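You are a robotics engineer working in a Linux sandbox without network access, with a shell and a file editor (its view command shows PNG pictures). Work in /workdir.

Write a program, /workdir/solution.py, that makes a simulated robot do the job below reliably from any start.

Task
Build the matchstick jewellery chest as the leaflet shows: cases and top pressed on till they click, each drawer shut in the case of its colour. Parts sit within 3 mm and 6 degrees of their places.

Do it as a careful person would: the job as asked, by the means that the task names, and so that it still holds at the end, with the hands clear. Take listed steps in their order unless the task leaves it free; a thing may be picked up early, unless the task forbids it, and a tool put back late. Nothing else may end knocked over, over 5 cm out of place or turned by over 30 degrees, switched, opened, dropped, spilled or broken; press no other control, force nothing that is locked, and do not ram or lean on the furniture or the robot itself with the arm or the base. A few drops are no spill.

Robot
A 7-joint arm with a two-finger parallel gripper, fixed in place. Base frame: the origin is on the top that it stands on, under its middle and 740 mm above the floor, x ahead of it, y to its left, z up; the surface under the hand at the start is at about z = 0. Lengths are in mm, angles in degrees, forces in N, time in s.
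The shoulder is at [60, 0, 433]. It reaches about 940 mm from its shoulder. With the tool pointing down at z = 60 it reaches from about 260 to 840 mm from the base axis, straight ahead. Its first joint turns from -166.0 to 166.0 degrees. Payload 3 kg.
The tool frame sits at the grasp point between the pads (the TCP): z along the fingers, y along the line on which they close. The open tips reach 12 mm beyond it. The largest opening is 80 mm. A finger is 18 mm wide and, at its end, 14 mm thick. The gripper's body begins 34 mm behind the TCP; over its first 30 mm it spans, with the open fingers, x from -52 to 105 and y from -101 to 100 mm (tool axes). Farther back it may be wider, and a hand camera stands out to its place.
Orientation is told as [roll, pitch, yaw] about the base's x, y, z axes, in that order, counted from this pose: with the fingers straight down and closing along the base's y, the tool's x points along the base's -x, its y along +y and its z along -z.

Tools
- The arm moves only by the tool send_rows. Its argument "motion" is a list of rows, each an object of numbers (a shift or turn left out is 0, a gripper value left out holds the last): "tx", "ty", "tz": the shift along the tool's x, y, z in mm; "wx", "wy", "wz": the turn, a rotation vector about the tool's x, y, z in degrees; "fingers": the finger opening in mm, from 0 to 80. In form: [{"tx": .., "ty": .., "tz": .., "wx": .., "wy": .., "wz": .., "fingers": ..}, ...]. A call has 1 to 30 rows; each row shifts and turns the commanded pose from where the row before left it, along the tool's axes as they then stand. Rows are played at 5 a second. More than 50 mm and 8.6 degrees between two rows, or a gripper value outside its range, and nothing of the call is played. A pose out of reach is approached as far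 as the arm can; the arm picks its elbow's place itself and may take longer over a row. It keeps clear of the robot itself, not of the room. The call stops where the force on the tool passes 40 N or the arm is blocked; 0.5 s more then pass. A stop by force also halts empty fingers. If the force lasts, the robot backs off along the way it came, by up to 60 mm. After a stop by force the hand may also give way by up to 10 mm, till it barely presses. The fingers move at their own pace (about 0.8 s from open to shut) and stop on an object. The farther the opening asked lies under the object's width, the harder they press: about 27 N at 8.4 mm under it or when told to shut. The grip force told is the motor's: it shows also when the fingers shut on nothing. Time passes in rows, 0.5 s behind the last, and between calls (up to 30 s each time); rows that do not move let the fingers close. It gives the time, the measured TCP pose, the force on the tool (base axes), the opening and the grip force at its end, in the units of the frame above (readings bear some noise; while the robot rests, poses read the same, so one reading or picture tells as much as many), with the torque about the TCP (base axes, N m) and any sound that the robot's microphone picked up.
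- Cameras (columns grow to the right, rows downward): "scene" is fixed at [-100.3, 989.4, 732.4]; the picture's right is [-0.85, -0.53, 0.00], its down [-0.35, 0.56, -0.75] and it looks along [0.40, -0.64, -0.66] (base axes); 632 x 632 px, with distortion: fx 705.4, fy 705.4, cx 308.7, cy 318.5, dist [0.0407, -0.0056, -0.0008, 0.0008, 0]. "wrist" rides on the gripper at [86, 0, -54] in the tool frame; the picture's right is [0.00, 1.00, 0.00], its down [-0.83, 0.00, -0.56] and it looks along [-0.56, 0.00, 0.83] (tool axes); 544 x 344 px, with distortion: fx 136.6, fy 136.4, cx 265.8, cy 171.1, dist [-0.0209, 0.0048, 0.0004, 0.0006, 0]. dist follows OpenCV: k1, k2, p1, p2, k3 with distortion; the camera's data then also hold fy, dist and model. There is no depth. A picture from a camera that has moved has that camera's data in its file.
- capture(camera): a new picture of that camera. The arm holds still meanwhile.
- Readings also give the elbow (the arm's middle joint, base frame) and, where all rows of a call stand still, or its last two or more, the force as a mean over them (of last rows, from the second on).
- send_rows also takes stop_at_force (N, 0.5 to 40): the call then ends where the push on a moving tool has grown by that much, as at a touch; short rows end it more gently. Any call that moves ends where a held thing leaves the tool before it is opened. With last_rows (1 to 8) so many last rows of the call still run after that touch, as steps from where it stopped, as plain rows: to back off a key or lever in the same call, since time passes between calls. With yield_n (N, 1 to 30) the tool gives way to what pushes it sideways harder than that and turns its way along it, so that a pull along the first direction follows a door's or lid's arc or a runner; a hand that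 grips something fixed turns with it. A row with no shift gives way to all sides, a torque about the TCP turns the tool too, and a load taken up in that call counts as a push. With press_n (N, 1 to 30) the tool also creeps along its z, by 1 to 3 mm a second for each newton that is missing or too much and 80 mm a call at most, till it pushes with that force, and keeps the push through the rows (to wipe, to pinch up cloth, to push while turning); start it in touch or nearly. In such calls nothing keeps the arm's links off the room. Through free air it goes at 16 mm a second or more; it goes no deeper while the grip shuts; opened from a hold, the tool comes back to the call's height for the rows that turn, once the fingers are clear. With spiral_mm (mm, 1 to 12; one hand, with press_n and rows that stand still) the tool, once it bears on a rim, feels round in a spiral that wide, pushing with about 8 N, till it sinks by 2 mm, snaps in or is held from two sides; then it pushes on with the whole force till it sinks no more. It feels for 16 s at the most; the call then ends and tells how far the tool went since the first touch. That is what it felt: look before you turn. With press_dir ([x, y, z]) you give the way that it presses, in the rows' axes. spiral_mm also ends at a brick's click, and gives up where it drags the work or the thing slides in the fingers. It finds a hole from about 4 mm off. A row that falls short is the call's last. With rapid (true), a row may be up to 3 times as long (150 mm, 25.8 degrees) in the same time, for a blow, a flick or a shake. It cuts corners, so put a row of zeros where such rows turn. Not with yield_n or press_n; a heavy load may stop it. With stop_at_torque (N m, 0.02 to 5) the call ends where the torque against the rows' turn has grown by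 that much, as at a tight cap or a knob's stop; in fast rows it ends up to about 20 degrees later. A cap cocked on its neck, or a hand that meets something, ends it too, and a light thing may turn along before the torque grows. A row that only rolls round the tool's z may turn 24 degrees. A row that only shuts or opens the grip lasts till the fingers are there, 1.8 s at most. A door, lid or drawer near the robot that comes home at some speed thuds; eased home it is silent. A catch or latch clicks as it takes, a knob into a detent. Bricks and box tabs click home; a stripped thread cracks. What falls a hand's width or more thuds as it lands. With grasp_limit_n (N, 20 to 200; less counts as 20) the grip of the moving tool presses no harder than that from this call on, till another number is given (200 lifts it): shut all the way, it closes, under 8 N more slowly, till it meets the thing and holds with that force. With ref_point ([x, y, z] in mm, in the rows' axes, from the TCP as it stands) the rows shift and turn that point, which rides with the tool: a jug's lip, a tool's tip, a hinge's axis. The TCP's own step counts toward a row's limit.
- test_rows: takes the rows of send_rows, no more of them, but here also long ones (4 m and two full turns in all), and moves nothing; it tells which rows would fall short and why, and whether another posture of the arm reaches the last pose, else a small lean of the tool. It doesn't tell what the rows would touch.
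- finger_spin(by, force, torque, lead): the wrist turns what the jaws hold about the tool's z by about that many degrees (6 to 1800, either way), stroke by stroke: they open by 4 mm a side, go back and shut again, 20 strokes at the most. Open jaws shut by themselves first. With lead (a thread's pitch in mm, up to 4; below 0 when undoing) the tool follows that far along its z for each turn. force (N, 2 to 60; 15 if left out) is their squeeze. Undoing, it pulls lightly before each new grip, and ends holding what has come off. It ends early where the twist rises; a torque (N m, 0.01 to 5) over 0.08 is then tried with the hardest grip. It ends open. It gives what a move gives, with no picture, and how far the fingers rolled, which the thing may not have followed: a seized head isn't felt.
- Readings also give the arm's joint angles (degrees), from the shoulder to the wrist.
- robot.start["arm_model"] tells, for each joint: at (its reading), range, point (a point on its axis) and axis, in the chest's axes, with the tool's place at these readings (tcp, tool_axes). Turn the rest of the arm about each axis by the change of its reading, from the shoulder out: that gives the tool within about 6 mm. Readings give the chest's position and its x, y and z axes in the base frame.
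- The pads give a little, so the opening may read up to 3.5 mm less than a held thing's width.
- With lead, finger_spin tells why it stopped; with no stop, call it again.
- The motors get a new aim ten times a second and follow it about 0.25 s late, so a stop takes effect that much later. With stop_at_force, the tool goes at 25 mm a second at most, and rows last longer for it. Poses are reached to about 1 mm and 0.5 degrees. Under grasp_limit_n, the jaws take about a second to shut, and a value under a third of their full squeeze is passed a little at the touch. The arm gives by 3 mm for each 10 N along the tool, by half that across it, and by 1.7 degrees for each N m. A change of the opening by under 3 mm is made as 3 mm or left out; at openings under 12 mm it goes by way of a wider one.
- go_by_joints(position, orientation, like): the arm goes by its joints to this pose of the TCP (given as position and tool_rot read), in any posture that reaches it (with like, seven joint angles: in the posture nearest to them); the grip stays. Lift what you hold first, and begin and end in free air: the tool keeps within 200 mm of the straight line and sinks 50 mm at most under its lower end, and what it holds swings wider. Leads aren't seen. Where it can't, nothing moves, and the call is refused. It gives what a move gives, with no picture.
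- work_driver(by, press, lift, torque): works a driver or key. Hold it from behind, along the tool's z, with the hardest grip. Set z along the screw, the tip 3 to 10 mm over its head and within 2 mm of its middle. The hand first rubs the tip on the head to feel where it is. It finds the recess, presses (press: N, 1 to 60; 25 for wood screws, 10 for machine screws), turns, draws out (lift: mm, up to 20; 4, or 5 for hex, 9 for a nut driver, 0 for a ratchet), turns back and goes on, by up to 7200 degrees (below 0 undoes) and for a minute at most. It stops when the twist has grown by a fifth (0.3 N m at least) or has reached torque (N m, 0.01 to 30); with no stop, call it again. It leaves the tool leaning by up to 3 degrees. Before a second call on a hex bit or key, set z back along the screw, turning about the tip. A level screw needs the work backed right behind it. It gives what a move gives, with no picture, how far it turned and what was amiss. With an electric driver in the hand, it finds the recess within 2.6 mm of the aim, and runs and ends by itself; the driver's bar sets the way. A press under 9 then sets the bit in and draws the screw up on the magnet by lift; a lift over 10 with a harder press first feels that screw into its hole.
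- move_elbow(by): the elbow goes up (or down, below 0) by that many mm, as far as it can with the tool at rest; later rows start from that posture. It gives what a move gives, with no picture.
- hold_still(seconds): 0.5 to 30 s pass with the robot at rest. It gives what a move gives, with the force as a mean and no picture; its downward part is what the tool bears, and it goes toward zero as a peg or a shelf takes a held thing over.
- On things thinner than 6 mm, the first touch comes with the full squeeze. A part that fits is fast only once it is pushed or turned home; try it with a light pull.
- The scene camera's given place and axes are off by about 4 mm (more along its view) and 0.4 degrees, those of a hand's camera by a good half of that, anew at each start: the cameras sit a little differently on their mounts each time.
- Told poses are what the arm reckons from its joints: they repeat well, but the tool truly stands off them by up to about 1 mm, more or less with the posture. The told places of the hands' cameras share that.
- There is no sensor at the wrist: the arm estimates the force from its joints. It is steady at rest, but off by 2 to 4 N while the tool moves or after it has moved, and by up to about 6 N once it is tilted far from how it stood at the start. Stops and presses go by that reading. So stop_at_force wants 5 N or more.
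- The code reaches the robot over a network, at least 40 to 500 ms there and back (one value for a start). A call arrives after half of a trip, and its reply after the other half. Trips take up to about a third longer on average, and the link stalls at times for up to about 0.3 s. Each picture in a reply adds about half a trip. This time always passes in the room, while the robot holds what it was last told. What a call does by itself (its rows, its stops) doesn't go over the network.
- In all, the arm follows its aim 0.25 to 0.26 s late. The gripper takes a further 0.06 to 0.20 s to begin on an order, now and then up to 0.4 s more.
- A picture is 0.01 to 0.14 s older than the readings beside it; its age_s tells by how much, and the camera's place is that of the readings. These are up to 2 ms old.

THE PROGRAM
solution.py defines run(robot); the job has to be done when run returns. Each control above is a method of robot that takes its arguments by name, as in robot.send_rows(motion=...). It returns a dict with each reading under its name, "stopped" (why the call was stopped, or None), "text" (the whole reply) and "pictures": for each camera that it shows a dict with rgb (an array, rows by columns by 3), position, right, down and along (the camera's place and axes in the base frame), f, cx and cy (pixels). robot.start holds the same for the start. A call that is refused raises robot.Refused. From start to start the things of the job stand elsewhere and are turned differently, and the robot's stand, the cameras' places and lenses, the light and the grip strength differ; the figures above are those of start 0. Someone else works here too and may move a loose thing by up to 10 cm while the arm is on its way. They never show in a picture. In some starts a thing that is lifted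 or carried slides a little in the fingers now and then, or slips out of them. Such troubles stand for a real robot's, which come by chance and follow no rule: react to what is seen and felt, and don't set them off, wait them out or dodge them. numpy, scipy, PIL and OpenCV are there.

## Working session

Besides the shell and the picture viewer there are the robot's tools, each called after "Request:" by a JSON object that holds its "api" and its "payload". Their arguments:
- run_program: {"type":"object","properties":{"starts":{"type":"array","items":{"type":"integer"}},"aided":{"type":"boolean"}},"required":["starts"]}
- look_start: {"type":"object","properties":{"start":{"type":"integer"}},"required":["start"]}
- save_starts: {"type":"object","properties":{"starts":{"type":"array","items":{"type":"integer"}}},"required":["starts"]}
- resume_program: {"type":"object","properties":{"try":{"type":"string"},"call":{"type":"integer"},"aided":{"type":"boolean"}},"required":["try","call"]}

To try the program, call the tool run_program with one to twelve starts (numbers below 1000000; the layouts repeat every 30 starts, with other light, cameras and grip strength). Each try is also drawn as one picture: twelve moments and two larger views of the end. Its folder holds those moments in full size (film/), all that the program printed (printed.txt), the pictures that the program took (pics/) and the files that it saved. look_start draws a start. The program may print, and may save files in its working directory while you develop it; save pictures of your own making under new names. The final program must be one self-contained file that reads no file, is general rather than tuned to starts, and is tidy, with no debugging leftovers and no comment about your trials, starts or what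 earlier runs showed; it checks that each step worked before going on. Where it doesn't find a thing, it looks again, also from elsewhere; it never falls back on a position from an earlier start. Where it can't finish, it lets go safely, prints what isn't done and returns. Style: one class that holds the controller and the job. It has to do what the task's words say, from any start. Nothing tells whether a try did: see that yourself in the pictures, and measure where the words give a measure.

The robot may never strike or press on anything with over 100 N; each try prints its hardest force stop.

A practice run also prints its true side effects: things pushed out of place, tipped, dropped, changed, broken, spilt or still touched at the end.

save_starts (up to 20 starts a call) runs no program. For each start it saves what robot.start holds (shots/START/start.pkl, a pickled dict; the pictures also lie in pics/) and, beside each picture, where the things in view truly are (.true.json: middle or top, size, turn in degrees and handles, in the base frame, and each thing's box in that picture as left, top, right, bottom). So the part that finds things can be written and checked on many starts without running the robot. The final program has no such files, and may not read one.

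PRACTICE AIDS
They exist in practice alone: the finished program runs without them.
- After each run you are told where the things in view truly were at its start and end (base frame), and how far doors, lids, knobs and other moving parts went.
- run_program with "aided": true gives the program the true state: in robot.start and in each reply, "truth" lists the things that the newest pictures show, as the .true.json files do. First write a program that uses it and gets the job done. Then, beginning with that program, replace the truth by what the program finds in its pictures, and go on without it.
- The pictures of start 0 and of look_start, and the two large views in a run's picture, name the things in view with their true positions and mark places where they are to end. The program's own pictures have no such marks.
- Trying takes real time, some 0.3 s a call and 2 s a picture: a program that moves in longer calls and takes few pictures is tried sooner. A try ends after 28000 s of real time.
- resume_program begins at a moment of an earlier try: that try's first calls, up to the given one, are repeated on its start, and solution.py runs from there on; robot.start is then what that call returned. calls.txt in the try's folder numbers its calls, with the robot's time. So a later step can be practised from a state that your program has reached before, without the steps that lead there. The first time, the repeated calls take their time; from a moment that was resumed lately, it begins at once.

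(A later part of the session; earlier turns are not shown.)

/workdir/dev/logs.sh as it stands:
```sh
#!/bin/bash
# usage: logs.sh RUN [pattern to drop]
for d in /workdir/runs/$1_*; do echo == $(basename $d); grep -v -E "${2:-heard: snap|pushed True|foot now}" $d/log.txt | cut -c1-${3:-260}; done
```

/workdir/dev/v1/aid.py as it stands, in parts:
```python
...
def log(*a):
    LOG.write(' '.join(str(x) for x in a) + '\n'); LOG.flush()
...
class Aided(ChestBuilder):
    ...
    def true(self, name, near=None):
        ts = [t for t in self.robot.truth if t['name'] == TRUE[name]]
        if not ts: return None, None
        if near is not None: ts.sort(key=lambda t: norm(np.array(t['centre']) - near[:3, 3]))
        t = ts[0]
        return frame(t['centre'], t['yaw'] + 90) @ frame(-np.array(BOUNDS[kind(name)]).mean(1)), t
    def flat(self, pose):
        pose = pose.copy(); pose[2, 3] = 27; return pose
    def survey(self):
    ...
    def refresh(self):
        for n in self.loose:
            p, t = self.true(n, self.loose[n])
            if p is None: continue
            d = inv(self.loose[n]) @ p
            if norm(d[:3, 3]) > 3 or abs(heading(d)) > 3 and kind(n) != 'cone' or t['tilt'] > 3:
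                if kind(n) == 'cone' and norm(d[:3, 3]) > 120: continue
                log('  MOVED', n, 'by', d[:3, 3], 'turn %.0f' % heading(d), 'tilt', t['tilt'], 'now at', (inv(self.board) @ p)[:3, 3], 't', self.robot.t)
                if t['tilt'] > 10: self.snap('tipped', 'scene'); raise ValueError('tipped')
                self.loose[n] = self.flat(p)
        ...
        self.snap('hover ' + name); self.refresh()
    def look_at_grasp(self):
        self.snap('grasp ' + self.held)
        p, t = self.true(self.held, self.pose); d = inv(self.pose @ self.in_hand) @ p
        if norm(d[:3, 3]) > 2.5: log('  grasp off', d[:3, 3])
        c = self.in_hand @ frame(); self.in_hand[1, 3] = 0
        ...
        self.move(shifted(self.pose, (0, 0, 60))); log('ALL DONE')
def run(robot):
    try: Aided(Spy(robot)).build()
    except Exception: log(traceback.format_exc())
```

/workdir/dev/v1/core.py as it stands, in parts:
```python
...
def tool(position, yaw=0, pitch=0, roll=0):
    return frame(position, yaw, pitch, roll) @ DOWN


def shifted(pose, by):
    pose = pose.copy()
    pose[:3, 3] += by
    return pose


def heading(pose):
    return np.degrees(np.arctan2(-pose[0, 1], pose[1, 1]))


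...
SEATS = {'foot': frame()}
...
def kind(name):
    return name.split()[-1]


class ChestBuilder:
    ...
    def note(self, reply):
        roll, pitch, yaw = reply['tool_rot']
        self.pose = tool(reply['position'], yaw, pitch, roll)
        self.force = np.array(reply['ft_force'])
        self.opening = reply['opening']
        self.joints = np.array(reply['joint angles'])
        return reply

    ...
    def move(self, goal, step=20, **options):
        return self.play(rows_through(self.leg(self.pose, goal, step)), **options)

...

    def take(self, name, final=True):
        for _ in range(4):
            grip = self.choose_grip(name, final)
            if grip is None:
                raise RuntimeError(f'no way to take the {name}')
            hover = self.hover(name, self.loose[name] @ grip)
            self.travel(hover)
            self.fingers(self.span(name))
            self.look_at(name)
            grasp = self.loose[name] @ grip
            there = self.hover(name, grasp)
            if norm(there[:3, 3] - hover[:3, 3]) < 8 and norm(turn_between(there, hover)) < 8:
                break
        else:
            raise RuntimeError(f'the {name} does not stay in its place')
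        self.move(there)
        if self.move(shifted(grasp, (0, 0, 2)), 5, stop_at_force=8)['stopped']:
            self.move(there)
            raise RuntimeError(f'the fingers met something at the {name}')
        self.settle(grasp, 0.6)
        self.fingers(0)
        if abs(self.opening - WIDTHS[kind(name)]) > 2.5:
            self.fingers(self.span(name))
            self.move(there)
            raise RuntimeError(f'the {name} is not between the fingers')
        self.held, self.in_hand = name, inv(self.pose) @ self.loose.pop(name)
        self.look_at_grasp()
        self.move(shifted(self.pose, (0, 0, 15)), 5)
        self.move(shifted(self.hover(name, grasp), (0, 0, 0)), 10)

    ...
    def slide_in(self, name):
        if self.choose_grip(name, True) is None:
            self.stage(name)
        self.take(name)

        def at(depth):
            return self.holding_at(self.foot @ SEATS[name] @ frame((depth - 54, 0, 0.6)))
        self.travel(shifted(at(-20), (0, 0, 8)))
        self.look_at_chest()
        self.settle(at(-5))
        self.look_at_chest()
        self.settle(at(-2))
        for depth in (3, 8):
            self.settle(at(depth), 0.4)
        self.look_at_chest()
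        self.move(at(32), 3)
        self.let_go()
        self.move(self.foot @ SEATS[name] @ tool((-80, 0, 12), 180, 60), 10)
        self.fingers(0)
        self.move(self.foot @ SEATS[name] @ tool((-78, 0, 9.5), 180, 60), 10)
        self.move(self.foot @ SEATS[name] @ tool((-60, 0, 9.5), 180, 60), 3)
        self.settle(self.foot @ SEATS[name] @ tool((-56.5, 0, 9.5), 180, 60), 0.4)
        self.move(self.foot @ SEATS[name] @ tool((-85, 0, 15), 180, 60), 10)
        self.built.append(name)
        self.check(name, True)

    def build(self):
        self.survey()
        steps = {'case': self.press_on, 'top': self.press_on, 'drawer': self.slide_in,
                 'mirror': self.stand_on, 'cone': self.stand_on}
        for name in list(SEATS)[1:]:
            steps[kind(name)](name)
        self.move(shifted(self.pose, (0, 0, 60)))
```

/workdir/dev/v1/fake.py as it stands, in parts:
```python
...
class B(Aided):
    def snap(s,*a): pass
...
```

Request:
{"api": "run_program", "payload": {"starts": [15,1,9,10], "aided": true}}

```text
start 15: the program ran to its end; ended at 250 s after 207 calls; force stops 0; side effects: none; picture: runs/016_start15/film.png
truly, at the start (base frame, mm): red little drawer middle [328.0, 130.0, 36.0], turned -90.0 degrees; green little drawer middle [228.0, 230.0, 36.0], turned -90.0 degrees; blue little drawer middle [228.0, 130.0, 36.0], turned -90.0 degrees; yellow little drawer middle [328.0, 230.0, 36.0], turned -90.0 degrees; little mirror middle [429.0, 375.0, 60.0], turned -90.0 degrees; ring cone middle [425.0, 125.0, 45.0], turned -90.0 degrees; ring cone middle [425.0, 70.0, 45.0], turned -90.0 degrees; red drawer case middle [237.0, 655.0, 44.0], turned -90.0 degrees; green drawer case middle [367.0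, 535.0, 44.0], turned -90.0 degrees; blue drawer case middle [237.0, 535.0, 44.0], turned -90.0 degrees; yellow drawer case middle [367.0, 655.0, 44.0], turned -90.0 degrees; chest top middle [425.0, 215.0, 40.0], turned -90.0 degrees; jewellery chest leaflet middle [582.0, 403.0, 133.0], turned -90.0 degrees; drawer work board middle [317.0, 375.0, 19.0], turned -90.0 degrees; chest foot middle [287.0, 375.0, 36.0], turned -90.0 degrees
truly, at the end (base frame, mm): red little drawer middle [328.0, 130.0, 36.0], turned -90.0 degrees; green little drawer middle [228.0, 230.0, 36.0], turned -90.0 degrees; blue little drawer middle [228.0, 130.0, 36.0], turned -90.0 degrees; yellow little drawer middle [328.0, 230.0, 36.0], turned -90.0 degrees; little mirror middle [429.0, 375.0, 60.0], turned -90.0 degrees; ring cone middle [425.0, 125.0, 45.0], turned -90.0 degrees; red drawer case middle [287.0, 375.0, 58.0], turned -90.0 degrees; green drawer case middle [287.0, 375.0, 88.0], turned -90.0 degrees; blue drawer case middle [287.0, 375.0, 118.0], turned -90.0 degrees; yellow drawer case middle [287.0, 375.0, 148.0], turned -90.0 degrees; chest top middle [408.0, 231.0, 40.0], turned -90.0 degrees; drawer work board middle [317.0, 375.0, 19.0], turned -90.0 degrees; chest foot middle [287.0, 375.0, 36.0], turned -90.0 degrees; jewellery chest leaflet middle [582.0, 403.0, 133.0], turned -90.0 degrees

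start 1: the program ran to its end; ended at 576 s after 582 calls; force stops 0; side effects: none; picture: runs/016_start1/film.png
truly, at the start (base frame, mm): red little drawer middle [359.0, -34.0, 36.0], turned -135.0 degrees; green little drawer middle [360.0, 107.0, 36.0], turned -135.0 degrees; blue little drawer middle [289.0, 36.0, 36.0], turned -135.0 degrees; yellow little drawer middle [430.0, 36.0, 36.0], turned -135.0 degrees; little mirror middle [604.0, 68.0, 60.0], turned -135.0 degrees; ring cone middle [424.0, -106.0, 45.0], turned -135.0 degrees; ring cone middle [385.0, -145.0, 45.0], turned -135.0 degrees; red drawer case middle [666.0, 401.0, 44.0], turned -135.0 degrees; green drawer case middle [673.0, 225.0, 44.0], turned -135.0 degrees; blue drawer case middle [581.0, 317.0, 44.0], turned -135.0 degrees; yellow drawer case middle [758.0, 310.0, 44.0], turned -135.0 degrees; chest top middle [488.0, -43.0, 40.0], turned -135.0 degrees; jewellery chest leaflet middle [747.0, -15.0, 133.0], turned -137.0 degrees; chest foot middle [503.0, 168.0, 36.0], turned -135.0 degrees; drawer work board middle [525.0, 147.0, 19.0], turned -135.0 degrees
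truly, at the end (base frame, mm): red little drawer middle [497.0, 174.0, 58.0], turned -135.0 degrees; green little drawer middle [498.0, 174.0, 88.0], turned -135.0 degrees; blue little drawer middle [497.0, 174.0, 118.0], turned -135.0 degrees; yellow little drawer middle [497.0, 175.0, 148.0], turned -135.0 degrees; little mirror middle [517.0, 155.0, 202.0], turned -135.0 degrees; ring cone middle [515.0, 195.0, 194.0], turned 180.0 degrees; ring cone middle [477.0, 157.0, 194.0], turned -135.0 degrees; red drawer case middle [504.0, 168.0, 58.0], turned -135.0 degrees; green drawer case middle [504.0, 168.0, 88.0], turned -135.0 degrees; blue drawer case middle [504.0, 168.0, 118.0], turned -135.0 degrees; yellow drawer case middle [504.0, 168.0, 148.0], turned -135.0 degrees; chest top middle [504.0, 168.0, 174.0], turned -135.0 degrees; chest foot middle [504.0, 168.0, 36.0], turned -135.0 degrees; drawer work board middle [525.0, 147.0, 19.0], turned -135.0 degrees; jewellery chest leaflet middle [747.0, -15.0, 133.0], turned -137.0 degrees

start 9: the program ran to its end; ended at 636 s after 611 calls; force stops 0; side effects: none; picture: runs/016_start9/film.png
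truly, at the start (base frame, mm): red little drawer middle [230.0, -228.0, 36.0], turned 180.0 degrees; green little drawer middle [330.0, -128.0, 36.0], turned 180.0 degrees; blue little drawer middle [230.0, -128.0, 36.0], turned 180.0 degrees; yellow little drawer middle [330.0, -228.0, 36.0], turned 180.0 degrees; little mirror middle [475.0, -329.0, 60.0], turned 180.0 degrees; ring cone middle [225.0, -325.0, 45.0], turned 180.0 degrees; ring cone middle [170.0, -325.0, 45.0], turned 180.0 degrees; red drawer case middle [755.0, -137.0, 44.0], turned 180.0 degrees; green drawer case middle [635.0, -267.0, 44.0], turned 180.0 degrees; blue drawer case middle [635.0, -137.0, 44.0], turned 180.0 degrees; yellow drawer case middle [755.0, -267.0, 44.0], turned 180.0 degrees; chest top middle [315.0, -325.0, 40.0], turned 180.0 degrees; chest foot middle [475.0, -187.0, 36.0], turned 180.0 degrees; drawer work board middle [475.0, -217.0, 19.0], turned 180.0 degrees; jewellery chest leaflet middle [515.0, -497.0, 133.0], turned -180.0 degrees
truly, at the end (base frame, mm): red little drawer middle [475.0, -177.0, 58.0], turned 180.0 degrees; green little drawer middle [475.0, -177.0, 88.0], turned 180.0 degrees; blue little drawer middle [475.0, -178.0, 118.0], turned 180.0 degrees; yellow little drawer middle [476.0, -178.0, 148.0], turned -180.0 degrees; little mirror middle [475.0, -206.0, 202.0], turned -180.0 degrees; ring cone middle [502.0, -175.0, 194.0], turned -180.0 degrees; ring cone middle [448.0, -175.0, 194.0], turned -180.0 degrees; red drawer case middle [475.0, -187.0, 58.0], turned 180.0 degrees; green drawer case middle [475.0, -187.0, 88.0], turned -180.0 degrees; blue drawer case middle [475.0, -187.0, 118.0], turned 180.0 degrees; yellow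 drawer case middle [475.0, -187.0, 148.0], turned 180.0 degrees; chest top middle [475.0, -187.0, 174.0], turned -180.0 degrees; chest foot middle [475.0, -187.0, 36.0], turned 180.0 degrees; drawer work board middle [475.0, -217.0, 19.0], turned -180.0 degrees; jewellery chest leaflet middle [515.0, -497.0, 133.0], turned -180.0 degrees

start 10: the program ran to its end; ended at 699 s after 655 calls; force stops 0; side effects: none; picture: runs/016_start10/film.png
truly, at the start (base frame, mm): red little drawer middle [278.0, 180.0, 36.0], turned -90.0 degrees; green little drawer middle [178.0, 280.0, 36.0], turned -90.0 degrees; blue little drawer middle [178.0, 180.0, 36.0], turned -90.0 degrees; yellow little drawer middle [278.0, 280.0, 36.0], turned -90.0 degrees; little mirror middle [379.0, 425.0, 60.0], turned -90.0 degrees; ring cone middle [375.0, 175.0, 45.0], turned -90.0 degrees; ring cone middle [375.0, 120.0, 45.0], turned -90.0 degrees; red drawer case middle [187.0, 705.0, 44.0], turned -90.0 degrees; green drawer case middle [317.0, 585.0, 44.0], turned -90.0 degrees; blue drawer case middle [187.0, 585.0, 44.0], turned -90.0 degrees; yellow drawer case middle [317.0, 705.0, 44.0], turned -90.0 degrees; chest top middle [375.0, 265.0, 40.0], turned -90.0 degrees; chest foot middle [237.0, 425.0, 36.0], turned -90.0 degrees; drawer work board middle [267.0, 425.0, 19.0], turned -90.0 degrees; jewellery chest leaflet middle [545.0, 338.0, 133.0], turned -91.0 degrees
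truly, at the end (base frame, mm): red little drawer middle [227.0, 426.0, 58.0], turned -89.0 degrees; green little drawer middle [227.0, 425.0, 88.0], turned -90.0 degrees; blue little drawer middle [227.0, 425.0, 118.0], turned -90.0 degrees; yellow little drawer middle [228.0, 425.0, 148.0], turned -90.0 degrees; little mirror middle [256.0, 425.0, 202.0], turned -90.0 degrees; ring cone middle [226.0, 452.0, 194.0], turned -135.0 degrees; ring cone middle [226.0, 398.0, 194.0], turned -44.0 degrees; red drawer case middle [237.0, 425.0, 58.0], turned -90.0 degrees; green drawer case middle [237.0, 425.0, 88.0], turned -90.0 degrees; blue drawer case middle [237.0, 425.0, 118.0], turned -90.0 degrees; yellow drawer case middle [237.0, 425.0, 148.0], turned -90.0 degrees; chest top middle [237.0, 425.0, 174.0], turned -90.0 degrees; chest foot middle [237.0, 425.0, 36.0], turned -90.0 degrees; drawer work board middle [267.0, 425.0, 19.0], turned -90.0 degrees; jewellery chest leaflet middle [545.0, 338.0, 133.0], turned -91.0 degrees
```

```bash
cd /workdir; dev/logs.sh 016 'heard: snap|pushed True|foot now|DONE .* case'
```

```text
== 016_start1
  pushed False [0.6 0.  0.8] [-0.7 -1.1  8.1]
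DONE top True [-0.  0.  0.] turn -0 tilt 0 q [ 18.  12.   3. 143.  -1.  25. -23.] #219 t 197
DONE red drawer True [-0.5 -0.   0.5] turn -0 tilt 0 q [ 53.  43.  -4. 128. -79.  58. -10.] #278 t 262
DONE green drawer True [-0.5 -0.   0.4] turn -0 tilt 0 q [ 53.  38.  -4. 131. -78.  59. -13.] #325 t 304
DONE blue drawer True [-0.5 -0.   0.3] turn -0 tilt 0 q [ 62.  33. -13. 134. -74.  56. -16.] #387 t 375
DONE yellow drawer True [-1.9 -0.   0.2] turn -0 tilt 0 q [ 62.  28. -13. 137. -73.  57. -19.] #457 t 454
  pushed False [ 0.5  0.  -0.4] [ 0.2 -0.6 10.3]
DONE mirror True [0.3 0.  0.2] turn -0 tilt 0 q [ 23.   6.  -4. 141.   1.  34. -27.] #504 t 498
  travel 0.4s [513.6 195.4 224.3] [ 57.  13. -32. 141.  -2.  25.  73.]
  pushed False [ 0.1  0.6 -0.2] [-0.7 -2.3  9.1]
DONE left cone True [ 0.7 -0.1  0. ] turn -45 tilt 0 q [ 57.  12. -32. 141.  -3.  27.  73.] #536 t 531
  travel 0.4s [476.4 157.6 224.2] [ 63.   7. -40. 150.  -9.  22.  76.]
  pushed False [ 0.3 -0.3  0. ] [-1.7 -0.9  9.8]
DONE right cone True [0.7 0.1 0. ] turn -0 tilt 0 q [ 66.   5. -44. 150. -10.  24.  77.] #581 t 575
ALL DONE
== 016_start10
  pushed False [0.3 0.5 0.9] [-1.  -0.3  8.5]
DONE top True [0. 0. 0.] turn -0 tilt 0 q [ 48.  11.  18. 145.  -8.  25. -17.] #221 t 214
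DONE red drawer True [-1.   1.   0.5] turn -0 tilt 0 q [ 86.  44.  10. 128. -83.  68.  -9.] #301 t 303
DONE green drawer True [-1.   0.   0.4] turn -0 tilt 0 q [114.  39. -17. 133. -70.  52. -14.] #376 t 387
DONE blue drawer True [-1.   0.   0.3] turn -0 tilt 0 q [111.  33. -14. 135. -71.  56. -16.] #450 t 473
DONE yellow drawer True [-1.   0.   0.2] turn -0 tilt 0 q [110.  28. -14. 138. -71.  58. -20.] #538 t 572
  pushed False [ 0.5  0.2 -0.6] [-0.8 -0.5  7.2]
DONE mirror True [-0.5  0.   0.2] turn -0 tilt 0 q [ 71.   4.  -5. 144.   0.  32. -25.] #570 t 608
  pushed False [ 0.3  0.3 -0.2] [ 0.2 -0.9  7.3]
DONE left cone True [0. 0. 0.] turn -45 tilt 0 q [ 94.   9. -23. 143.  -9.  26.  80.] #609 t 650
  pushed False [ 0.1  0.8 -0.2] [ 0.2 -3.   7.2]
DONE right cone True [1. 0. 0.] turn 46 tilt 0 q [ 90.   2. -22. 152. -16.  24.  83.] #654 t 697
ALL DONE
== 016_start15
  #201 243s send_rows [387.1, 250.0, 130.1] [-0.1, -0.1, -0.4] 0.0 ['stopped in row 4: the held thing left the tool; the commanded pose is now the measured one']
TROUBLE top the top left the fingers #201 t 243 [387.1 250.  130.1] [ 28.  20.   6. 152. -14.   9. -42.]
   lies {'name': 'chest top', 'centre': [408.0, 231.0, 40.0], 'size': [84.0, 58.0, 25.0], 'yaw': -90.0, 'tilt': 0, 'foot_top_z': [27.0, 52.0]} hand [ 100.3 -125.1  103.2]
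TROUBLE top no way to take the top #204 t 245 [387.3 249.9 130.2] [ 28.  20.   6. 152. -14.   9. -42.]
== 016_start9
  MOVED blue case by [51.  9.  0.] turn -2 tilt 0 now at [  1. 169.   0.] t 28.8
  pushed False [ 0.6 -0.1  0.7] [0.2 0.3 9.7]
DONE top True [0. 0. 0.] turn 0 tilt 0 q [-19.  10.  -5. 146.   1.  25. -26.] #192 t 188
  #206 203s send_rows [234.7, -236.3, 70.7] [2.2, -0.1, -0.2] 0.0 ['stopped in row 1: the held thing left the tool; the commanded pose is now the measured one']
TROUBLE red drawer the red drawer left the fingers #206 t 203 [ 234.7 -236.3   70.7] [-56.  26.   8. 158.  46.   7.  -5.]
   lies {'name': 'red little drawer', 'centre': [232.0, -230.0, 36.0], 'size': [46.0, 66.0, 19.0], 'yaw': 179.0, 'tilt': 0, 'foot_top_z': [27.0, 46.0]} hand [  49.3 -240.3   43.7]
  MOVED right cone by [ 0.  55.   0.5] turn 0 tilt 0 now at [ 138.  -250.     0.5] t 238.5
  SLID red drawer [-1.9 -0.2 -0.3] turn 0 tilt 0 t 269.5
DONE red drawer True [-2.   0.  -0.5] turn -0 tilt 0 q [ 14.  42.  -8. 131. -77.  56. -10.] #281 t 282
DONE green drawer True [-2.   0.   0.4] turn -0 tilt 0 q [ 13.  37.  -8. 134. -77.  57. -12.] #328 t 326
DONE blue drawer True [-1.   0.   0.3] turn -0 tilt 0 q [  0.  31.   5. 137. -80.  64. -13.] #405 t 412
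  SLID yellow drawer [ 0.1  0.1 -8.6] turn 0 tilt 7 t 440.1
DONE yellow drawer True [-1.   1.   0.2] turn 0 tilt 0 q [  8.  26.  -2. 139. -76.  62. -16.] #472 t 494
  pushed False [ 0.5 -0.3 -0.8] [-0.6 -0.7  9.2]
DONE mirror True [-0.5  0.   0.2] turn -0 tilt 0 q [-22.   3.  -4. 145.  -0.  32. -26.] #515 t 538
  pushed False [ 0.2 -0.1  0.4] [ 1.3 -0.1  8.3]
DONE left cone True [0. 0. 0.] turn -0 tilt 0 q [ -6.   8. -14. 144. -12.  26.  80.] #560 t 585
  MOVED right cone by [  0.  -55.    0.5] turn 0 tilt 0 now at [ 138.  -305.     0.5] t 592.6
  pushed False [ 0.2 -0.1 -0. ] [-1.7  1.2  8.6]
DONE right cone True [0. 0. 0.] turn -0 tilt 0 q [ -4.   1. -20. 153. -19.  24.  83.] #610 t 635
ALL DONE
```

```bash
cd /workdir/dev/v1; python3 - <<'E'
s=open('aid.py').read()
a=s.index("    def build(self):"); b=s.index("def run(robot)")
s=s[:a]+'''    def take(self, name, final=True):
        super().take(name, final)
    def look_at_grasp(self):
        self.t0 = self.robot.t; self.p0 = self.pose[:3, 3].copy(); self._grasp()
    def build(self):
        self.survey()
        steps = {'case': self.press_on, 'top': self.press_on, 'drawer': self.slide_in, 'mirror': self.stand_on, 'cone': self.stand_on}
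        for name in list(SEATS)[1:]:
            for k in range(3):
                try:
                    steps[kind(name)](name); break
                except (RuntimeError, ValueError) as e:
                    log('TROUBLE', name, e, '#%d t %.0f' % (self.robot.n, self.robot.t))
                    self.note(self.robot.hold_still(seconds=1.5)); self.snap('trouble'); self.snap('trouble', 'scene')
                    if self.held and 'left the fingers' in str(e):
                        p, t = self.true(self.held, self.pose); h = self.held; self.held = None
                        log('   DROP after %.0fs, %.0f mm; hand' % (self.robot.t - self.t0 - 2, norm(self.pose[:3, 3] - self.p0)), (inv(self.board) @ self.pose)[:3, 3], 'lies', t and ((inv(self.board) @ np.r_[t['centre'], 1])[:3], 'yaw', (t['yaw'] + 90 - heading(self.board)) % 360, 'tilt', t['tilt'], t['foot_top_z']))
                        if not (t is None or t['tilt'] > 5 or abs(p[2, 3] - 27) > 2):
                            self.loose[h] = self.flat(p); continue
                    elif self.held: return
                    elif 'no way' not in str(e) and not isinstance(e, ValueError): continue
                    if kind(name) in ('case', 'top'): return
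                    self.loose.pop(name, None); break
        self.move(shifted(self.pose, (0, 0, 60))); log('END')
'''+s[b:]
s=s.replace("    def look_at_grasp(self):\n        self.snap","    def _grasp(self):\n        self.snap")
s=s.replace("if kind(n) == 'cone' and norm(d[:3, 3]) > 120: continue","if kind(n) == 'cone' and (norm(d[:3, 3]) > 120 or sum(x['name'] == 'ring cone' for x in self.robot.truth) < 2): continue")
s=s.replace("if t['tilt'] > 10: self.snap('tipped', 'scene'); raise ValueError('tipped')","if t['tilt'] > 10: continue")
open('aid.py','w').write(s)
s=open('core.py').read()
s=s.replace("tool((-56.5, 0, 9.5), 180, 60), 0.4)","tool((-55.5, 0, 9.5), 180, 60), 0.4)")
open('core.py','w').write(s)
E
cat core.py aid.py > /workdir/solution.py; python3 fake.py 1 | tail -2
```

```text
END
```

Request:
{"api": "run_program", "payload": {"starts": [0,2,3,4,5,6,7,8,11,12], "aided": true}}

```text
start 0: the program ran to its end; ended at 833 s after 672 calls; force stops 0; side effects: none; picture: runs/017_start0/film.png
truly, at the start (base frame, mm): red little drawer middle [328.0, 180.0, 36.0], turned -90.0 degrees; green little drawer middle [228.0, 280.0, 36.0], turned -90.0 degrees; blue little drawer middle [228.0, 180.0, 36.0], turned -90.0 degrees; yellow little drawer middle [328.0, 280.0, 36.0], turned -90.0 degrees; little mirror middle [429.0, 425.0, 60.0], turned -90.0 degrees; ring cone middle [425.0, 175.0, 45.0], turned -90.0 degrees; ring cone middle [425.0, 120.0, 45.0], turned -90.0 degrees; red drawer case middle [237.0, 705.0, 44.0], turned -90.0 degrees; green drawer case middle [367.0, 585.0, 44.0], turned -90.0 degrees; blue drawer case middle [237.0, 585.0, 44.0], turned -90.0 degrees; yellow drawer case middle [367.0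, 705.0, 44.0], turned -90.0 degrees; chest top middle [425.0, 265.0, 40.0], turned -90.0 degrees; chest foot middle [287.0, 425.0, 36.0], turned -90.0 degrees; drawer work board middle [317.0, 425.0, 19.0], turned -90.0 degrees; jewellery chest leaflet middle [589.0, 406.0, 133.0], turned -88.0 degrees
truly, at the end (base frame, mm): red little drawer middle [278.0, 425.0, 58.0], turned -90.0 degrees; green little drawer middle [278.0, 425.0, 88.0], turned -90.0 degrees; blue little drawer middle [278.0, 425.0, 118.0], turned -90.0 degrees; yellow little drawer middle [278.0, 425.0, 148.0], turned -90.0 degrees; little mirror middle [306.0, 425.0, 202.0], turned -90.0 degrees; ring cone middle [276.0, 452.0, 194.0], turned -135.0 degrees; ring cone middle [276.0, 398.0, 194.0], turned -90.0 degrees; red drawer case middle [287.0, 425.0, 58.0], turned -90.0 degrees; green drawer case middle [287.0, 425.0, 88.0], turned -90.0 degrees; blue drawer case middle [287.0, 425.0, 118.0], turned -90.0 degrees; yellow drawer case middle [287.0, 425.0, 148.0], turned -90.0 degrees; chest top middle [287.0, 425.0, 174.0], turned -90.0 degrees; chest foot middle [287.0, 425.0, 36.0], turned -90.0 degrees; drawer work board middle [317.0, 425.0, 19.0], turned -90.0 degrees; jewellery chest leaflet middle [589.0, 406.0, 133.0], turned -88.0 degrees

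start 2: the program ran to its end; ended at 305 s after 249 calls; force stops 0; side effects: none; picture: runs/017_start2/film.png
truly, at the start (base frame, mm): red little drawer middle [328.0, 230.0, 36.0], turned -90.0 degrees; green little drawer middle [228.0, 330.0, 36.0], turned -90.0 degrees; blue little drawer middle [228.0, 230.0, 36.0], turned -90.0 degrees; yellow little drawer middle [328.0, 330.0, 36.0], turned -90.0 degrees; little mirror middle [429.0, 475.0, 60.0], turned -90.0 degrees; ring cone middle [425.0, 225.0, 45.0], turned -90.0 degrees; ring cone middle [425.0, 170.0, 45.0], turned -90.0 degrees; red drawer case middle [237.0, 755.0, 44.0], turned -90.0 degrees; green drawer case middle [367.0, 635.0, 44.0], turned -90.0 degrees; blue drawer case middle [237.0, 635.0, 44.0], turned -90.0 degrees; yellow drawer case middle [367.0, 755.0, 44.0], turned -90.0 degrees; chest top middle [425.0, 315.0, 40.0], turned -90.0 degrees; chest foot middle [287.0, 475.0, 36.0], turned -90.0 degrees; drawer work board middle [317.0, 475.0, 19.0], turned -90.0 degrees; jewellery chest leaflet middle [587.0, 475.0, 133.0], turned -90.0 degrees
truly, at the end (base frame, mm): red little drawer middle [328.0, 230.0, 36.0], turned -90.0 degrees; green little drawer middle [228.0, 330.0, 36.0], turned -90.0 degrees; blue little drawer middle [228.0, 230.0, 36.0], turned -90.0 degrees; yellow little drawer middle [328.0, 330.0, 36.0], turned -90.0 degrees; little mirror middle [429.0, 475.0, 60.0], turned -90.0 degrees; ring cone middle [425.0, 225.0, 45.0], turned -90.0 degrees; ring cone middle [425.0, 170.0, 45.0], turned -90.0 degrees; red drawer case middle [287.0, 475.0, 58.0], turned -90.0 degrees; green drawer case middle [287.0, 475.0, 88.0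], turned -90.0 degrees; blue drawer case middle [287.0, 475.0, 118.0], turned -90.0 degrees; yellow drawer case middle [367.0, 755.0, 44.0], turned -90.0 degrees; chest top middle [286.0, 475.0, 144.0], turned -90.0 degrees; chest foot middle [287.0, 475.0, 36.0], turned -90.0 degrees; drawer work board middle [317.0, 475.0, 19.0], turned -90.0 degrees; jewellery chest leaflet middle [587.0, 475.0, 133.0], turned -90.0 degrees

start 3: the program ran to its end; ended at 671 s after 644 calls; force stops 0; side effects: none; picture: runs/017_start3/film.png
truly, at the start (base frame, mm): red little drawer middle [328.0, 180.0, 36.0], turned -90.0 degrees; green little drawer middle [228.0, 280.0, 36.0], turned -90.0 degrees; blue little drawer middle [228.0, 180.0, 36.0], turned -90.0 degrees; yellow little drawer middle [328.0, 280.0, 36.0], turned -90.0 degrees; little mirror middle [429.0, 425.0, 60.0], turned -90.0 degrees; ring cone middle [425.0, 175.0, 45.0], turned -90.0 degrees; ring cone middle [425.0, 120.0, 45.0], turned -90.0 degrees; red drawer case middle [237.0, 705.0, 44.0], turned -90.0 degrees; green drawer case middle [367.0, 585.0, 44.0], turned -90.0 degrees; blue drawer case middle [237.0, 585.0, 44.0], turned -90.0 degrees; yellow drawer case middle [367.0, 705.0, 44.0], turned -90.0 degrees; chest top middle [425.0, 265.0, 40.0], turned -90.0 degrees; chest foot middle [287.0, 425.0, 36.0], turned -90.0 degrees; drawer work board middle [317.0, 425.0, 19.0], turned -90.0 degrees
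truly, at the end (base frame, mm): red little drawer middle [279.0, 425.0, 63.0], turned -90.0 degrees; green little drawer middle [282.0, 426.0, 93.0], turned -90.0 degrees; blue little drawer middle [286.0, 426.0, 123.0], turned -90.0 degrees; yellow little drawer middle [61.0, 429.0, 9.0], turned -71.0 degrees; little mirror middle [450.0, 322.0, 30.0], turned -159.0 degrees; ring cone middle [276.0, 452.0, 200.0], turned -135.0 degrees; ring cone middle [275.0, 398.0, 200.0], turned -91.0 degrees; red drawer case middle [288.0, 425.0, 63.0], turned -90.0 degrees; green drawer case middle [291.0, 425.0, 92.0], turned -90.0 degrees; blue drawer case middle [294.0, 425.0, 122.0], turned -90.0 degrees; yellow drawer case middle [297.0, 425.0, 152.0], turned -90.0 degrees; chest top middle [299.0, 425.0, 178.0], turned -90.0 degrees; chest foot middle [285.0, 425.0, 41.0], turned -90.0 degrees; drawer work board middle [317.0, 425.0, 19.0], turned -90.0 degrees; jewellery chest leaflet middle [591.0, 348.0, 133.0], turned -90.0 degrees

start 4: the program ran to its end; ended at 616 s after 575 calls; force stops 1, the hardest at 42 N; side effects: chest mirror is still touched; picture: runs/017_start4/film.png
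truly, at the start (base frame, mm): red little drawer middle [328.0, 180.0, 36.0], turned -90.0 degrees; green little drawer middle [228.0, 280.0, 36.0], turned -90.0 degrees; blue little drawer middle [228.0, 180.0, 36.0], turned -90.0 degrees; yellow little drawer middle [328.0, 280.0, 36.0], turned -90.0 degrees; little mirror middle [429.0, 425.0, 60.0], turned -90.0 degrees; ring cone middle [425.0, 175.0, 45.0], turned -90.0 degrees; ring cone middle [425.0, 120.0, 45.0], turned -90.0 degrees; red drawer case middle [237.0, 705.0, 44.0], turned -90.0 degrees; green drawer case middle [367.0, 585.0, 44.0], turned -90.0 degrees; blue drawer case middle [237.0, 585.0, 44.0], turned -90.0 degrees; yellow drawer case middle [367.0, 705.0, 44.0], turned -90.0 degrees; chest top middle [425.0, 265.0, 40.0], turned -90.0 degrees; chest foot middle [287.0, 425.0, 36.0], turned -90.0 degrees; drawer work board middle [317.0, 425.0, 19.0], turned -90.0 degrees
truly, at the end (base frame, mm): red little drawer middle [279.0, 425.0, 63.0], turned -90.0 degrees; green little drawer middle [282.0, 426.0, 93.0], turned -90.0 degrees; blue little drawer middle [106.0, 400.0, 9.0], turned -96.0 degrees; yellow little drawer middle [70.0, 531.0, 23.0], turned -123.0 degrees; little mirror middle [306.0, 426.0, 213.0], turned -90.0 degrees; ring cone middle [425.0, 175.0, 45.0], turned -90.0 degrees; ring cone middle [425.0, 120.0, 45.0], turned -90.0 degrees; red drawer case middle [287.0, 425.0, 63.0], turned -90.0 degrees; green drawer case middle [290.0, 425.0, 93.0], turned -90.0 degrees; blue drawer case middle [293.0, 425.0, 122.0], turned -90.0 degrees; yellow drawer case middle [296.0, 425.0, 152.0], turned -90.0 degrees; chest top middle [299.0, 425.0, 178.0], turned -90.0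 degrees; chest foot middle [285.0, 425.0, 41.0], turned -90.0 degrees; drawer work board middle [317.0, 425.0, 19.0], turned -90.0 degrees; jewellery chest leaflet middle [588.0, 428.0, 133.0], turned -89.0 degrees

start 5: the program ran to its end; ended at 680 s after 655 calls; force stops 0; side effects: none; picture: runs/017_start5/film.png
truly, at the start (base frame, mm): red little drawer middle [328.0, 180.0, 36.0], turned -90.0 degrees; green little drawer middle [228.0, 280.0, 36.0], turned -90.0 degrees; blue little drawer middle [228.0, 180.0, 36.0], turned -90.0 degrees; yellow little drawer middle [328.0, 280.0, 36.0], turned -90.0 degrees; little mirror middle [429.0, 425.0, 60.0], turned -90.0 degrees; ring cone middle [425.0, 175.0, 45.0], turned -90.0 degrees; ring cone middle [425.0, 120.0, 45.0], turned -90.0 degrees; red drawer case middle [237.0, 705.0, 44.0], turned -90.0 degrees; green drawer case middle [367.0, 585.0, 44.0], turned -90.0 degrees; blue drawer case middle [237.0, 585.0, 44.0], turned -90.0 degrees; yellow drawer case middle [367.0, 705.0, 44.0], turned -90.0 degrees; chest top middle [425.0, 265.0, 40.0], turned -90.0 degrees; jewellery chest leaflet middle [592.0, 414.0, 133.0], turned -88.0 degrees; chest foot middle [287.0, 425.0, 36.0], turned -90.0 degrees; drawer work board middle [317.0, 425.0, 19.0], turned -90.0 degrees
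truly, at the end (base frame, mm): red little drawer middle [277.0, 425.0, 58.0], turned -91.0 degrees; green little drawer middle [278.0, 425.0, 88.0], turned -90.0 degrees; blue little drawer middle [277.0, 425.0, 118.0], turned -90.0 degrees; yellow little drawer middle [278.0, 425.0, 148.0], turned -90.0 degrees; little mirror middle [306.0, 425.0, 202.0], turned -90.0 degrees; ring cone middle [276.0, 452.0, 194.0], turned -135.0 degrees; ring cone middle [276.0, 398.0, 194.0], turned -85.0 degrees; red drawer case middle [287.0, 425.0, 58.0], turned -90.0 degrees; green drawer case middle [287.0, 425.0, 88.0], turned -90.0 degrees; blue drawer case middle [287.0, 425.0, 118.0], turned -90.0 degrees; yellow drawer case middle [287.0, 425.0, 148.0], turned -90.0 degrees; chest top middle [287.0, 425.0, 174.0], turned -90.0 degrees; chest foot middle [287.0, 425.0, 36.0], turned -90.0 degrees; drawer work board middle [317.0, 425.0, 19.0], turned -90.0 degrees; jewellery chest leaflet middle [592.0, 414.0, 133.0], turned -88.0 degrees

start 6: the program ran to its end; ended at 669 s after 621 calls; force stops 0; side effects: none; picture: runs/017_start6/film.png
truly, at the start (base frame, mm): red little drawer middle [328.0, 180.0, 36.0], turned -90.0 degrees; green little drawer middle [228.0, 280.0, 36.0], turned -90.0 degrees; blue little drawer middle [228.0, 180.0, 36.0], turned -90.0 degrees; yellow little drawer middle [328.0, 280.0, 36.0], turned -90.0 degrees; little mirror middle [429.0, 425.0, 60.0], turned -90.0 degrees; ring cone middle [425.0, 175.0, 45.0], turned -90.0 degrees; ring cone middle [425.0, 120.0, 45.0], turned -90.0 degrees; red drawer case middle [237.0, 705.0, 44.0], turned -90.0 degrees; green drawer case middle [367.0,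 585.0, 44.0], turned -90.0 degrees; blue drawer case middle [237.0, 585.0, 44.0], turned -90.0 degrees; yellow drawer case middle [367.0, 705.0, 44.0], turned -90.0 degrees; chest top middle [425.0, 265.0, 40.0], turned -90.0 degrees; chest foot middle [287.0, 425.0, 36.0], turned -90.0 degrees
truly, at the end (base frame, mm): red little drawer middle [278.0, 425.0, 58.0], turned -90.0 degrees; green little drawer middle [278.0, 425.0, 88.0], turned -90.0 degrees; blue little drawer middle [278.0, 425.0, 118.0], turned -90.0 degrees; yellow little drawer middle [278.0, 425.0, 148.0], turned -90.0 degrees; little mirror middle [305.0, 425.0, 201.0], turned -90.0 degrees; ring cone middle [275.0, 452.0, 194.0], turned -135.0 degrees; ring cone middle [276.0, 398.0, 194.0], turned -90.0 degrees; red drawer case middle [287.0, 425.0, 58.0], turned -90.0 degrees; green drawer case middle [287.0, 425.0, 88.0], turned -90.0 degrees; blue drawer case middle [287.0, 425.0, 118.0], turned -90.0 degrees; yellow drawer case middle [287.0, 425.0, 148.0], turned -90.0 degrees; chest top middle [287.0, 425.0, 174.0], turned -90.0 degrees; chest foot middle [287.0, 425.0, 36.0], turned -90.0 degrees; drawer work board middle [317.0, 425.0, 19.0], turned -90.0 degrees; jewellery chest leaflet middle [593.0, 424.0, 133.0], turned -90.0 degrees

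start 7: the program ran to its end; ended at 618 s after 588 calls; force stops 0; side effects: none; picture: runs/017_start7/film.png
truly, at the start (base frame, mm): red little drawer middle [359.0, -34.0, 36.0], turned -135.0 degrees; green little drawer middle [360.0, 107.0, 36.0], turned -135.0 degrees; blue little drawer middle [289.0, 36.0, 36.0], turned -135.0 degrees; yellow little drawer middle [430.0, 36.0, 36.0], turned -135.0 degrees; little mirror middle [604.0, 68.0, 60.0], turned -135.0 degrees; ring cone middle [424.0, -106.0, 45.0], turned -135.0 degrees; ring cone middle [385.0, -145.0, 45.0], turned -135.0 degrees; red drawer case middle [666.0, 401.0, 44.0], turned -135.0 degrees; green drawer case middle [673.0, 225.0, 44.0], turned -135.0 degrees; blue drawer case middle [581.0, 317.0, 44.0], turned -135.0 degrees; yellow drawer case middle [758.0, 310.0, 44.0], turned -135.0 degrees; chest top middle [488.0, -43.0, 40.0], turned -135.0 degrees; jewellery chest leaflet middle [682.0, -80.0, 133.0], turned -133.0 degrees; chest foot middle [503.0, 168.0, 36.0], turned -135.0 degrees; drawer work board middle [525.0, 147.0, 19.0], turned -135.0 degrees
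truly, at the end (base frame, mm): red little drawer middle [498.0, 174.0, 58.0], turned -135.0 degrees; green little drawer middle [450.0, 208.0, 51.0], turned -143.0 degrees; blue little drawer middle [497.0, 175.0, 118.0], turned -135.0 degrees; yellow little drawer middle [498.0, 175.0, 148.0], turned -135.0 degrees; little mirror middle [517.0, 155.0, 202.0], turned -135.0 degrees; ring cone middle [445.0, 51.0, 34.0], turned -119.0 degrees; ring cone middle [423.0, 181.0, 45.0], turned -123.0 degrees; red drawer case middle [504.0, 169.0, 58.0], turned -135.0 degrees; green drawer case middle [504.0, 169.0, 88.0], turned -135.0 degrees; blue drawer case middle [504.0, 169.0, 118.0], turned -135.0 degrees; yellow drawer case middle [504.0, 169.0, 148.0], turned -135.0 degrees; chest top middle [504.0, 169.0, 174.0], turned -135.0 degrees; chest foot middle [504.0, 169.0, 36.0], turned -135.0 degrees; drawer work board middle [525.0, 147.0, 19.0], turned -135.0 degrees; jewellery chest leaflet middle [682.0, -80.0, 133.0], turned -133.0 degrees

start 8: the program ran to its end; ended at 702 s after 615 calls; force stops 0; side effects: none; picture: runs/017_start8/film.png
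truly, at the start (base frame, mm): red little drawer middle [328.0, 180.0, 36.0], turned -90.0 degrees; green little drawer middle [228.0, 280.0, 36.0], turned -90.0 degrees; blue little drawer middle [228.0, 180.0, 36.0], turned -90.0 degrees; yellow little drawer middle [328.0, 280.0, 36.0], turned -90.0 degrees; little mirror middle [429.0, 425.0, 60.0], turned -90.0 degrees; ring cone middle [425.0, 175.0, 45.0], turned -90.0 degrees; ring cone middle [425.0, 120.0, 45.0], turned -90.0 degrees; red drawer case middle [237.0, 705.0, 44.0], turned -90.0 degrees; green drawer case middle [367.0, 585.0, 44.0], turned -90.0 degrees; blue drawer case middle [237.0, 585.0, 44.0], turned -90.0 degrees; yellow drawer case middle [367.0, 705.0, 44.0], turned -90.0 degrees; chest top middle [425.0, 265.0, 40.0], turned -90.0 degrees; chest foot middle [287.0, 425.0, 36.0], turned -90.0 degrees; drawer work board middle [317.0, 425.0, 19.0], turned -90.0 degrees; jewellery chest leaflet middle [589.0, 432.0, 133.0], turned -90.0 degrees
truly, at the end (base frame, mm): red little drawer middle [278.0, 426.0, 58.0], turned -90.0 degrees; green little drawer middle [278.0, 426.0, 88.0], turned -90.0 degrees; blue little drawer middle [278.0, 426.0, 118.0], turned -90.0 degrees; yellow little drawer middle [278.0, 426.0, 148.0], turned -90.0 degrees; little mirror middle [306.0, 425.0, 202.0], turned -90.0 degrees; ring cone middle [275.0, 452.0, 194.0], turned -135.0 degrees; ring cone middle [275.0, 398.0, 194.0], turned -90.0 degrees; red drawer case middle [287.0, 425.0, 58.0], turned -90.0 degrees; green drawer case middle [287.0, 425.0, 88.0], turned -90.0 degrees; blue drawer case middle [287.0, 425.0, 118.0], turned -90.0 degrees; yellow drawer case middle [287.0, 425.0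, 148.0], turned -90.0 degrees; chest top middle [287.0, 425.0, 174.0], turned -90.0 degrees; chest foot middle [287.0, 425.0, 36.0], turned -90.0 degrees; drawer work board middle [317.0, 425.0, 19.0], turned -90.0 degrees; jewellery chest leaflet middle [589.0, 432.0, 133.0], turned -90.0 degrees

start 11: the program ran to its end; ended at 675 s after 604 calls; force stops 0; side effects: none; picture: runs/017_start11/film.png
truly, at the start (base frame, mm): red little drawer middle [328.0, 180.0, 36.0], turned -90.0 degrees; green little drawer middle [228.0, 280.0, 36.0], turned -90.0 degrees; blue little drawer middle [228.0, 180.0, 36.0], turned -90.0 degrees; yellow little drawer middle [328.0, 280.0, 36.0], turned -90.0 degrees; little mirror middle [429.0, 425.0, 60.0], turned -90.0 degrees; ring cone middle [425.0, 175.0, 45.0], turned -90.0 degrees; ring cone middle [425.0, 120.0, 45.0], turned -90.0 degrees; red drawer case middle [237.0, 705.0, 44.0], turned -90.0 degrees; green drawer case middle [367.0, 585.0, 44.0], turned -90.0 degrees; blue drawer case middle [237.0, 585.0, 44.0], turned -90.0 degrees; yellow drawer case middle [367.0, 705.0, 44.0], turned -90.0 degrees; chest top middle [425.0, 265.0, 40.0], turned -90.0 degrees; chest foot middle [287.0, 425.0, 36.0], turned -90.0 degrees; drawer work board middle [317.0, 425.0, 19.0], turned -90.0 degrees
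truly, at the end (base frame, mm): red little drawer middle [278.0, 424.0, 58.0], turned -90.0 degrees; green little drawer middle [278.0, 425.0, 88.0], turned -90.0 degrees; blue little drawer middle [278.0, 425.0, 118.0], turned -90.0 degrees; yellow little drawer middle [278.0, 425.0, 148.0], turned -90.0 degrees; little mirror middle [306.0, 425.0, 202.0], turned -90.0 degrees; ring cone middle [276.0, 452.0, 194.0], turned -135.0 degrees; ring cone middle [276.0, 398.0, 194.0], turned -89.0 degrees; red drawer case middle [287.0, 425.0, 58.0], turned -90.0 degrees; green drawer case middle [287.0, 425.0, 88.0], turned -90.0 degrees; blue drawer case middle [287.0, 425.0, 118.0], turned -90.0 degrees; yellow drawer case middle [287.0, 425.0, 148.0], turned -90.0 degrees; chest top middle [287.0, 425.0, 174.0], turned -90.0 degrees; chest foot middle [287.0, 425.0, 36.0], turned -90.0 degrees; drawer work board middle [317.0, 425.0, 19.0], turned -90.0 degrees; jewellery chest leaflet middle [592.0, 419.0, 133.0], turned -93.0 degrees

start 12: the program ran to its end; ended at 668 s after 639 calls; force stops 0; side effects: none; picture: runs/017_start12/film.png
truly, at the start (base frame, mm): red little drawer middle [328.0, 180.0, 36.0], turned -90.0 degrees; green little drawer middle [228.0, 280.0, 36.0], turned -90.0 degrees; blue little drawer middle [228.0, 180.0, 36.0], turned -90.0 degrees; yellow little drawer middle [328.0, 280.0, 36.0], turned -90.0 degrees; little mirror middle [429.0, 425.0, 60.0], turned -90.0 degrees; ring cone middle [425.0, 175.0, 45.0], turned -90.0 degrees; ring cone middle [425.0, 120.0, 45.0], turned -90.0 degrees; red drawer case middle [237.0, 705.0, 44.0], turned -90.0 degrees; green drawer case middle [367.0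, 585.0, 44.0], turned -90.0 degrees; blue drawer case middle [237.0, 585.0, 44.0], turned -90.0 degrees; yellow drawer case middle [367.0, 705.0, 44.0], turned -90.0 degrees; chest top middle [425.0, 265.0, 40.0], turned -90.0 degrees; chest foot middle [287.0, 425.0, 36.0], turned -90.0 degrees; drawer work board middle [317.0, 425.0, 19.0], turned -90.0 degrees; jewellery chest leaflet middle [591.0, 450.0, 133.0], turned -90.0 degrees
truly, at the end (base frame, mm): red little drawer middle [279.0, 425.0, 58.0], turned -90.0 degrees; green little drawer middle [279.0, 425.0, 88.0], turned -90.0 degrees; blue little drawer middle [279.0, 425.0, 118.0], turned -90.0 degrees; yellow little drawer middle [279.0, 425.0, 148.0], turned -90.0 degrees; little mirror middle [306.0, 425.0, 201.0], turned -90.0 degrees; ring cone middle [276.0, 452.0, 194.0], turned -135.0 degrees; ring cone middle [276.0, 398.0, 194.0], turned -90.0 degrees; red drawer case middle [287.0, 425.0, 58.0], turned -90.0 degrees; green drawer case middle [287.0, 425.0, 88.0], turned -90.0 degrees; blue drawer case middle [287.0, 425.0, 118.0], turned -90.0 degrees; yellow drawer case middle [287.0, 425.0, 148.0], turned -90.0 degrees; chest top middle [287.0, 425.0, 174.0], turned -90.0 degrees; chest foot middle [287.0, 425.0, 36.0], turned -90.0 degrees; drawer work board middle [317.0, 425.0, 19.0], turned -90.0 degrees; jewellery chest leaflet middle [591.0, 450.0, 133.0], turned -90.0 degrees
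```

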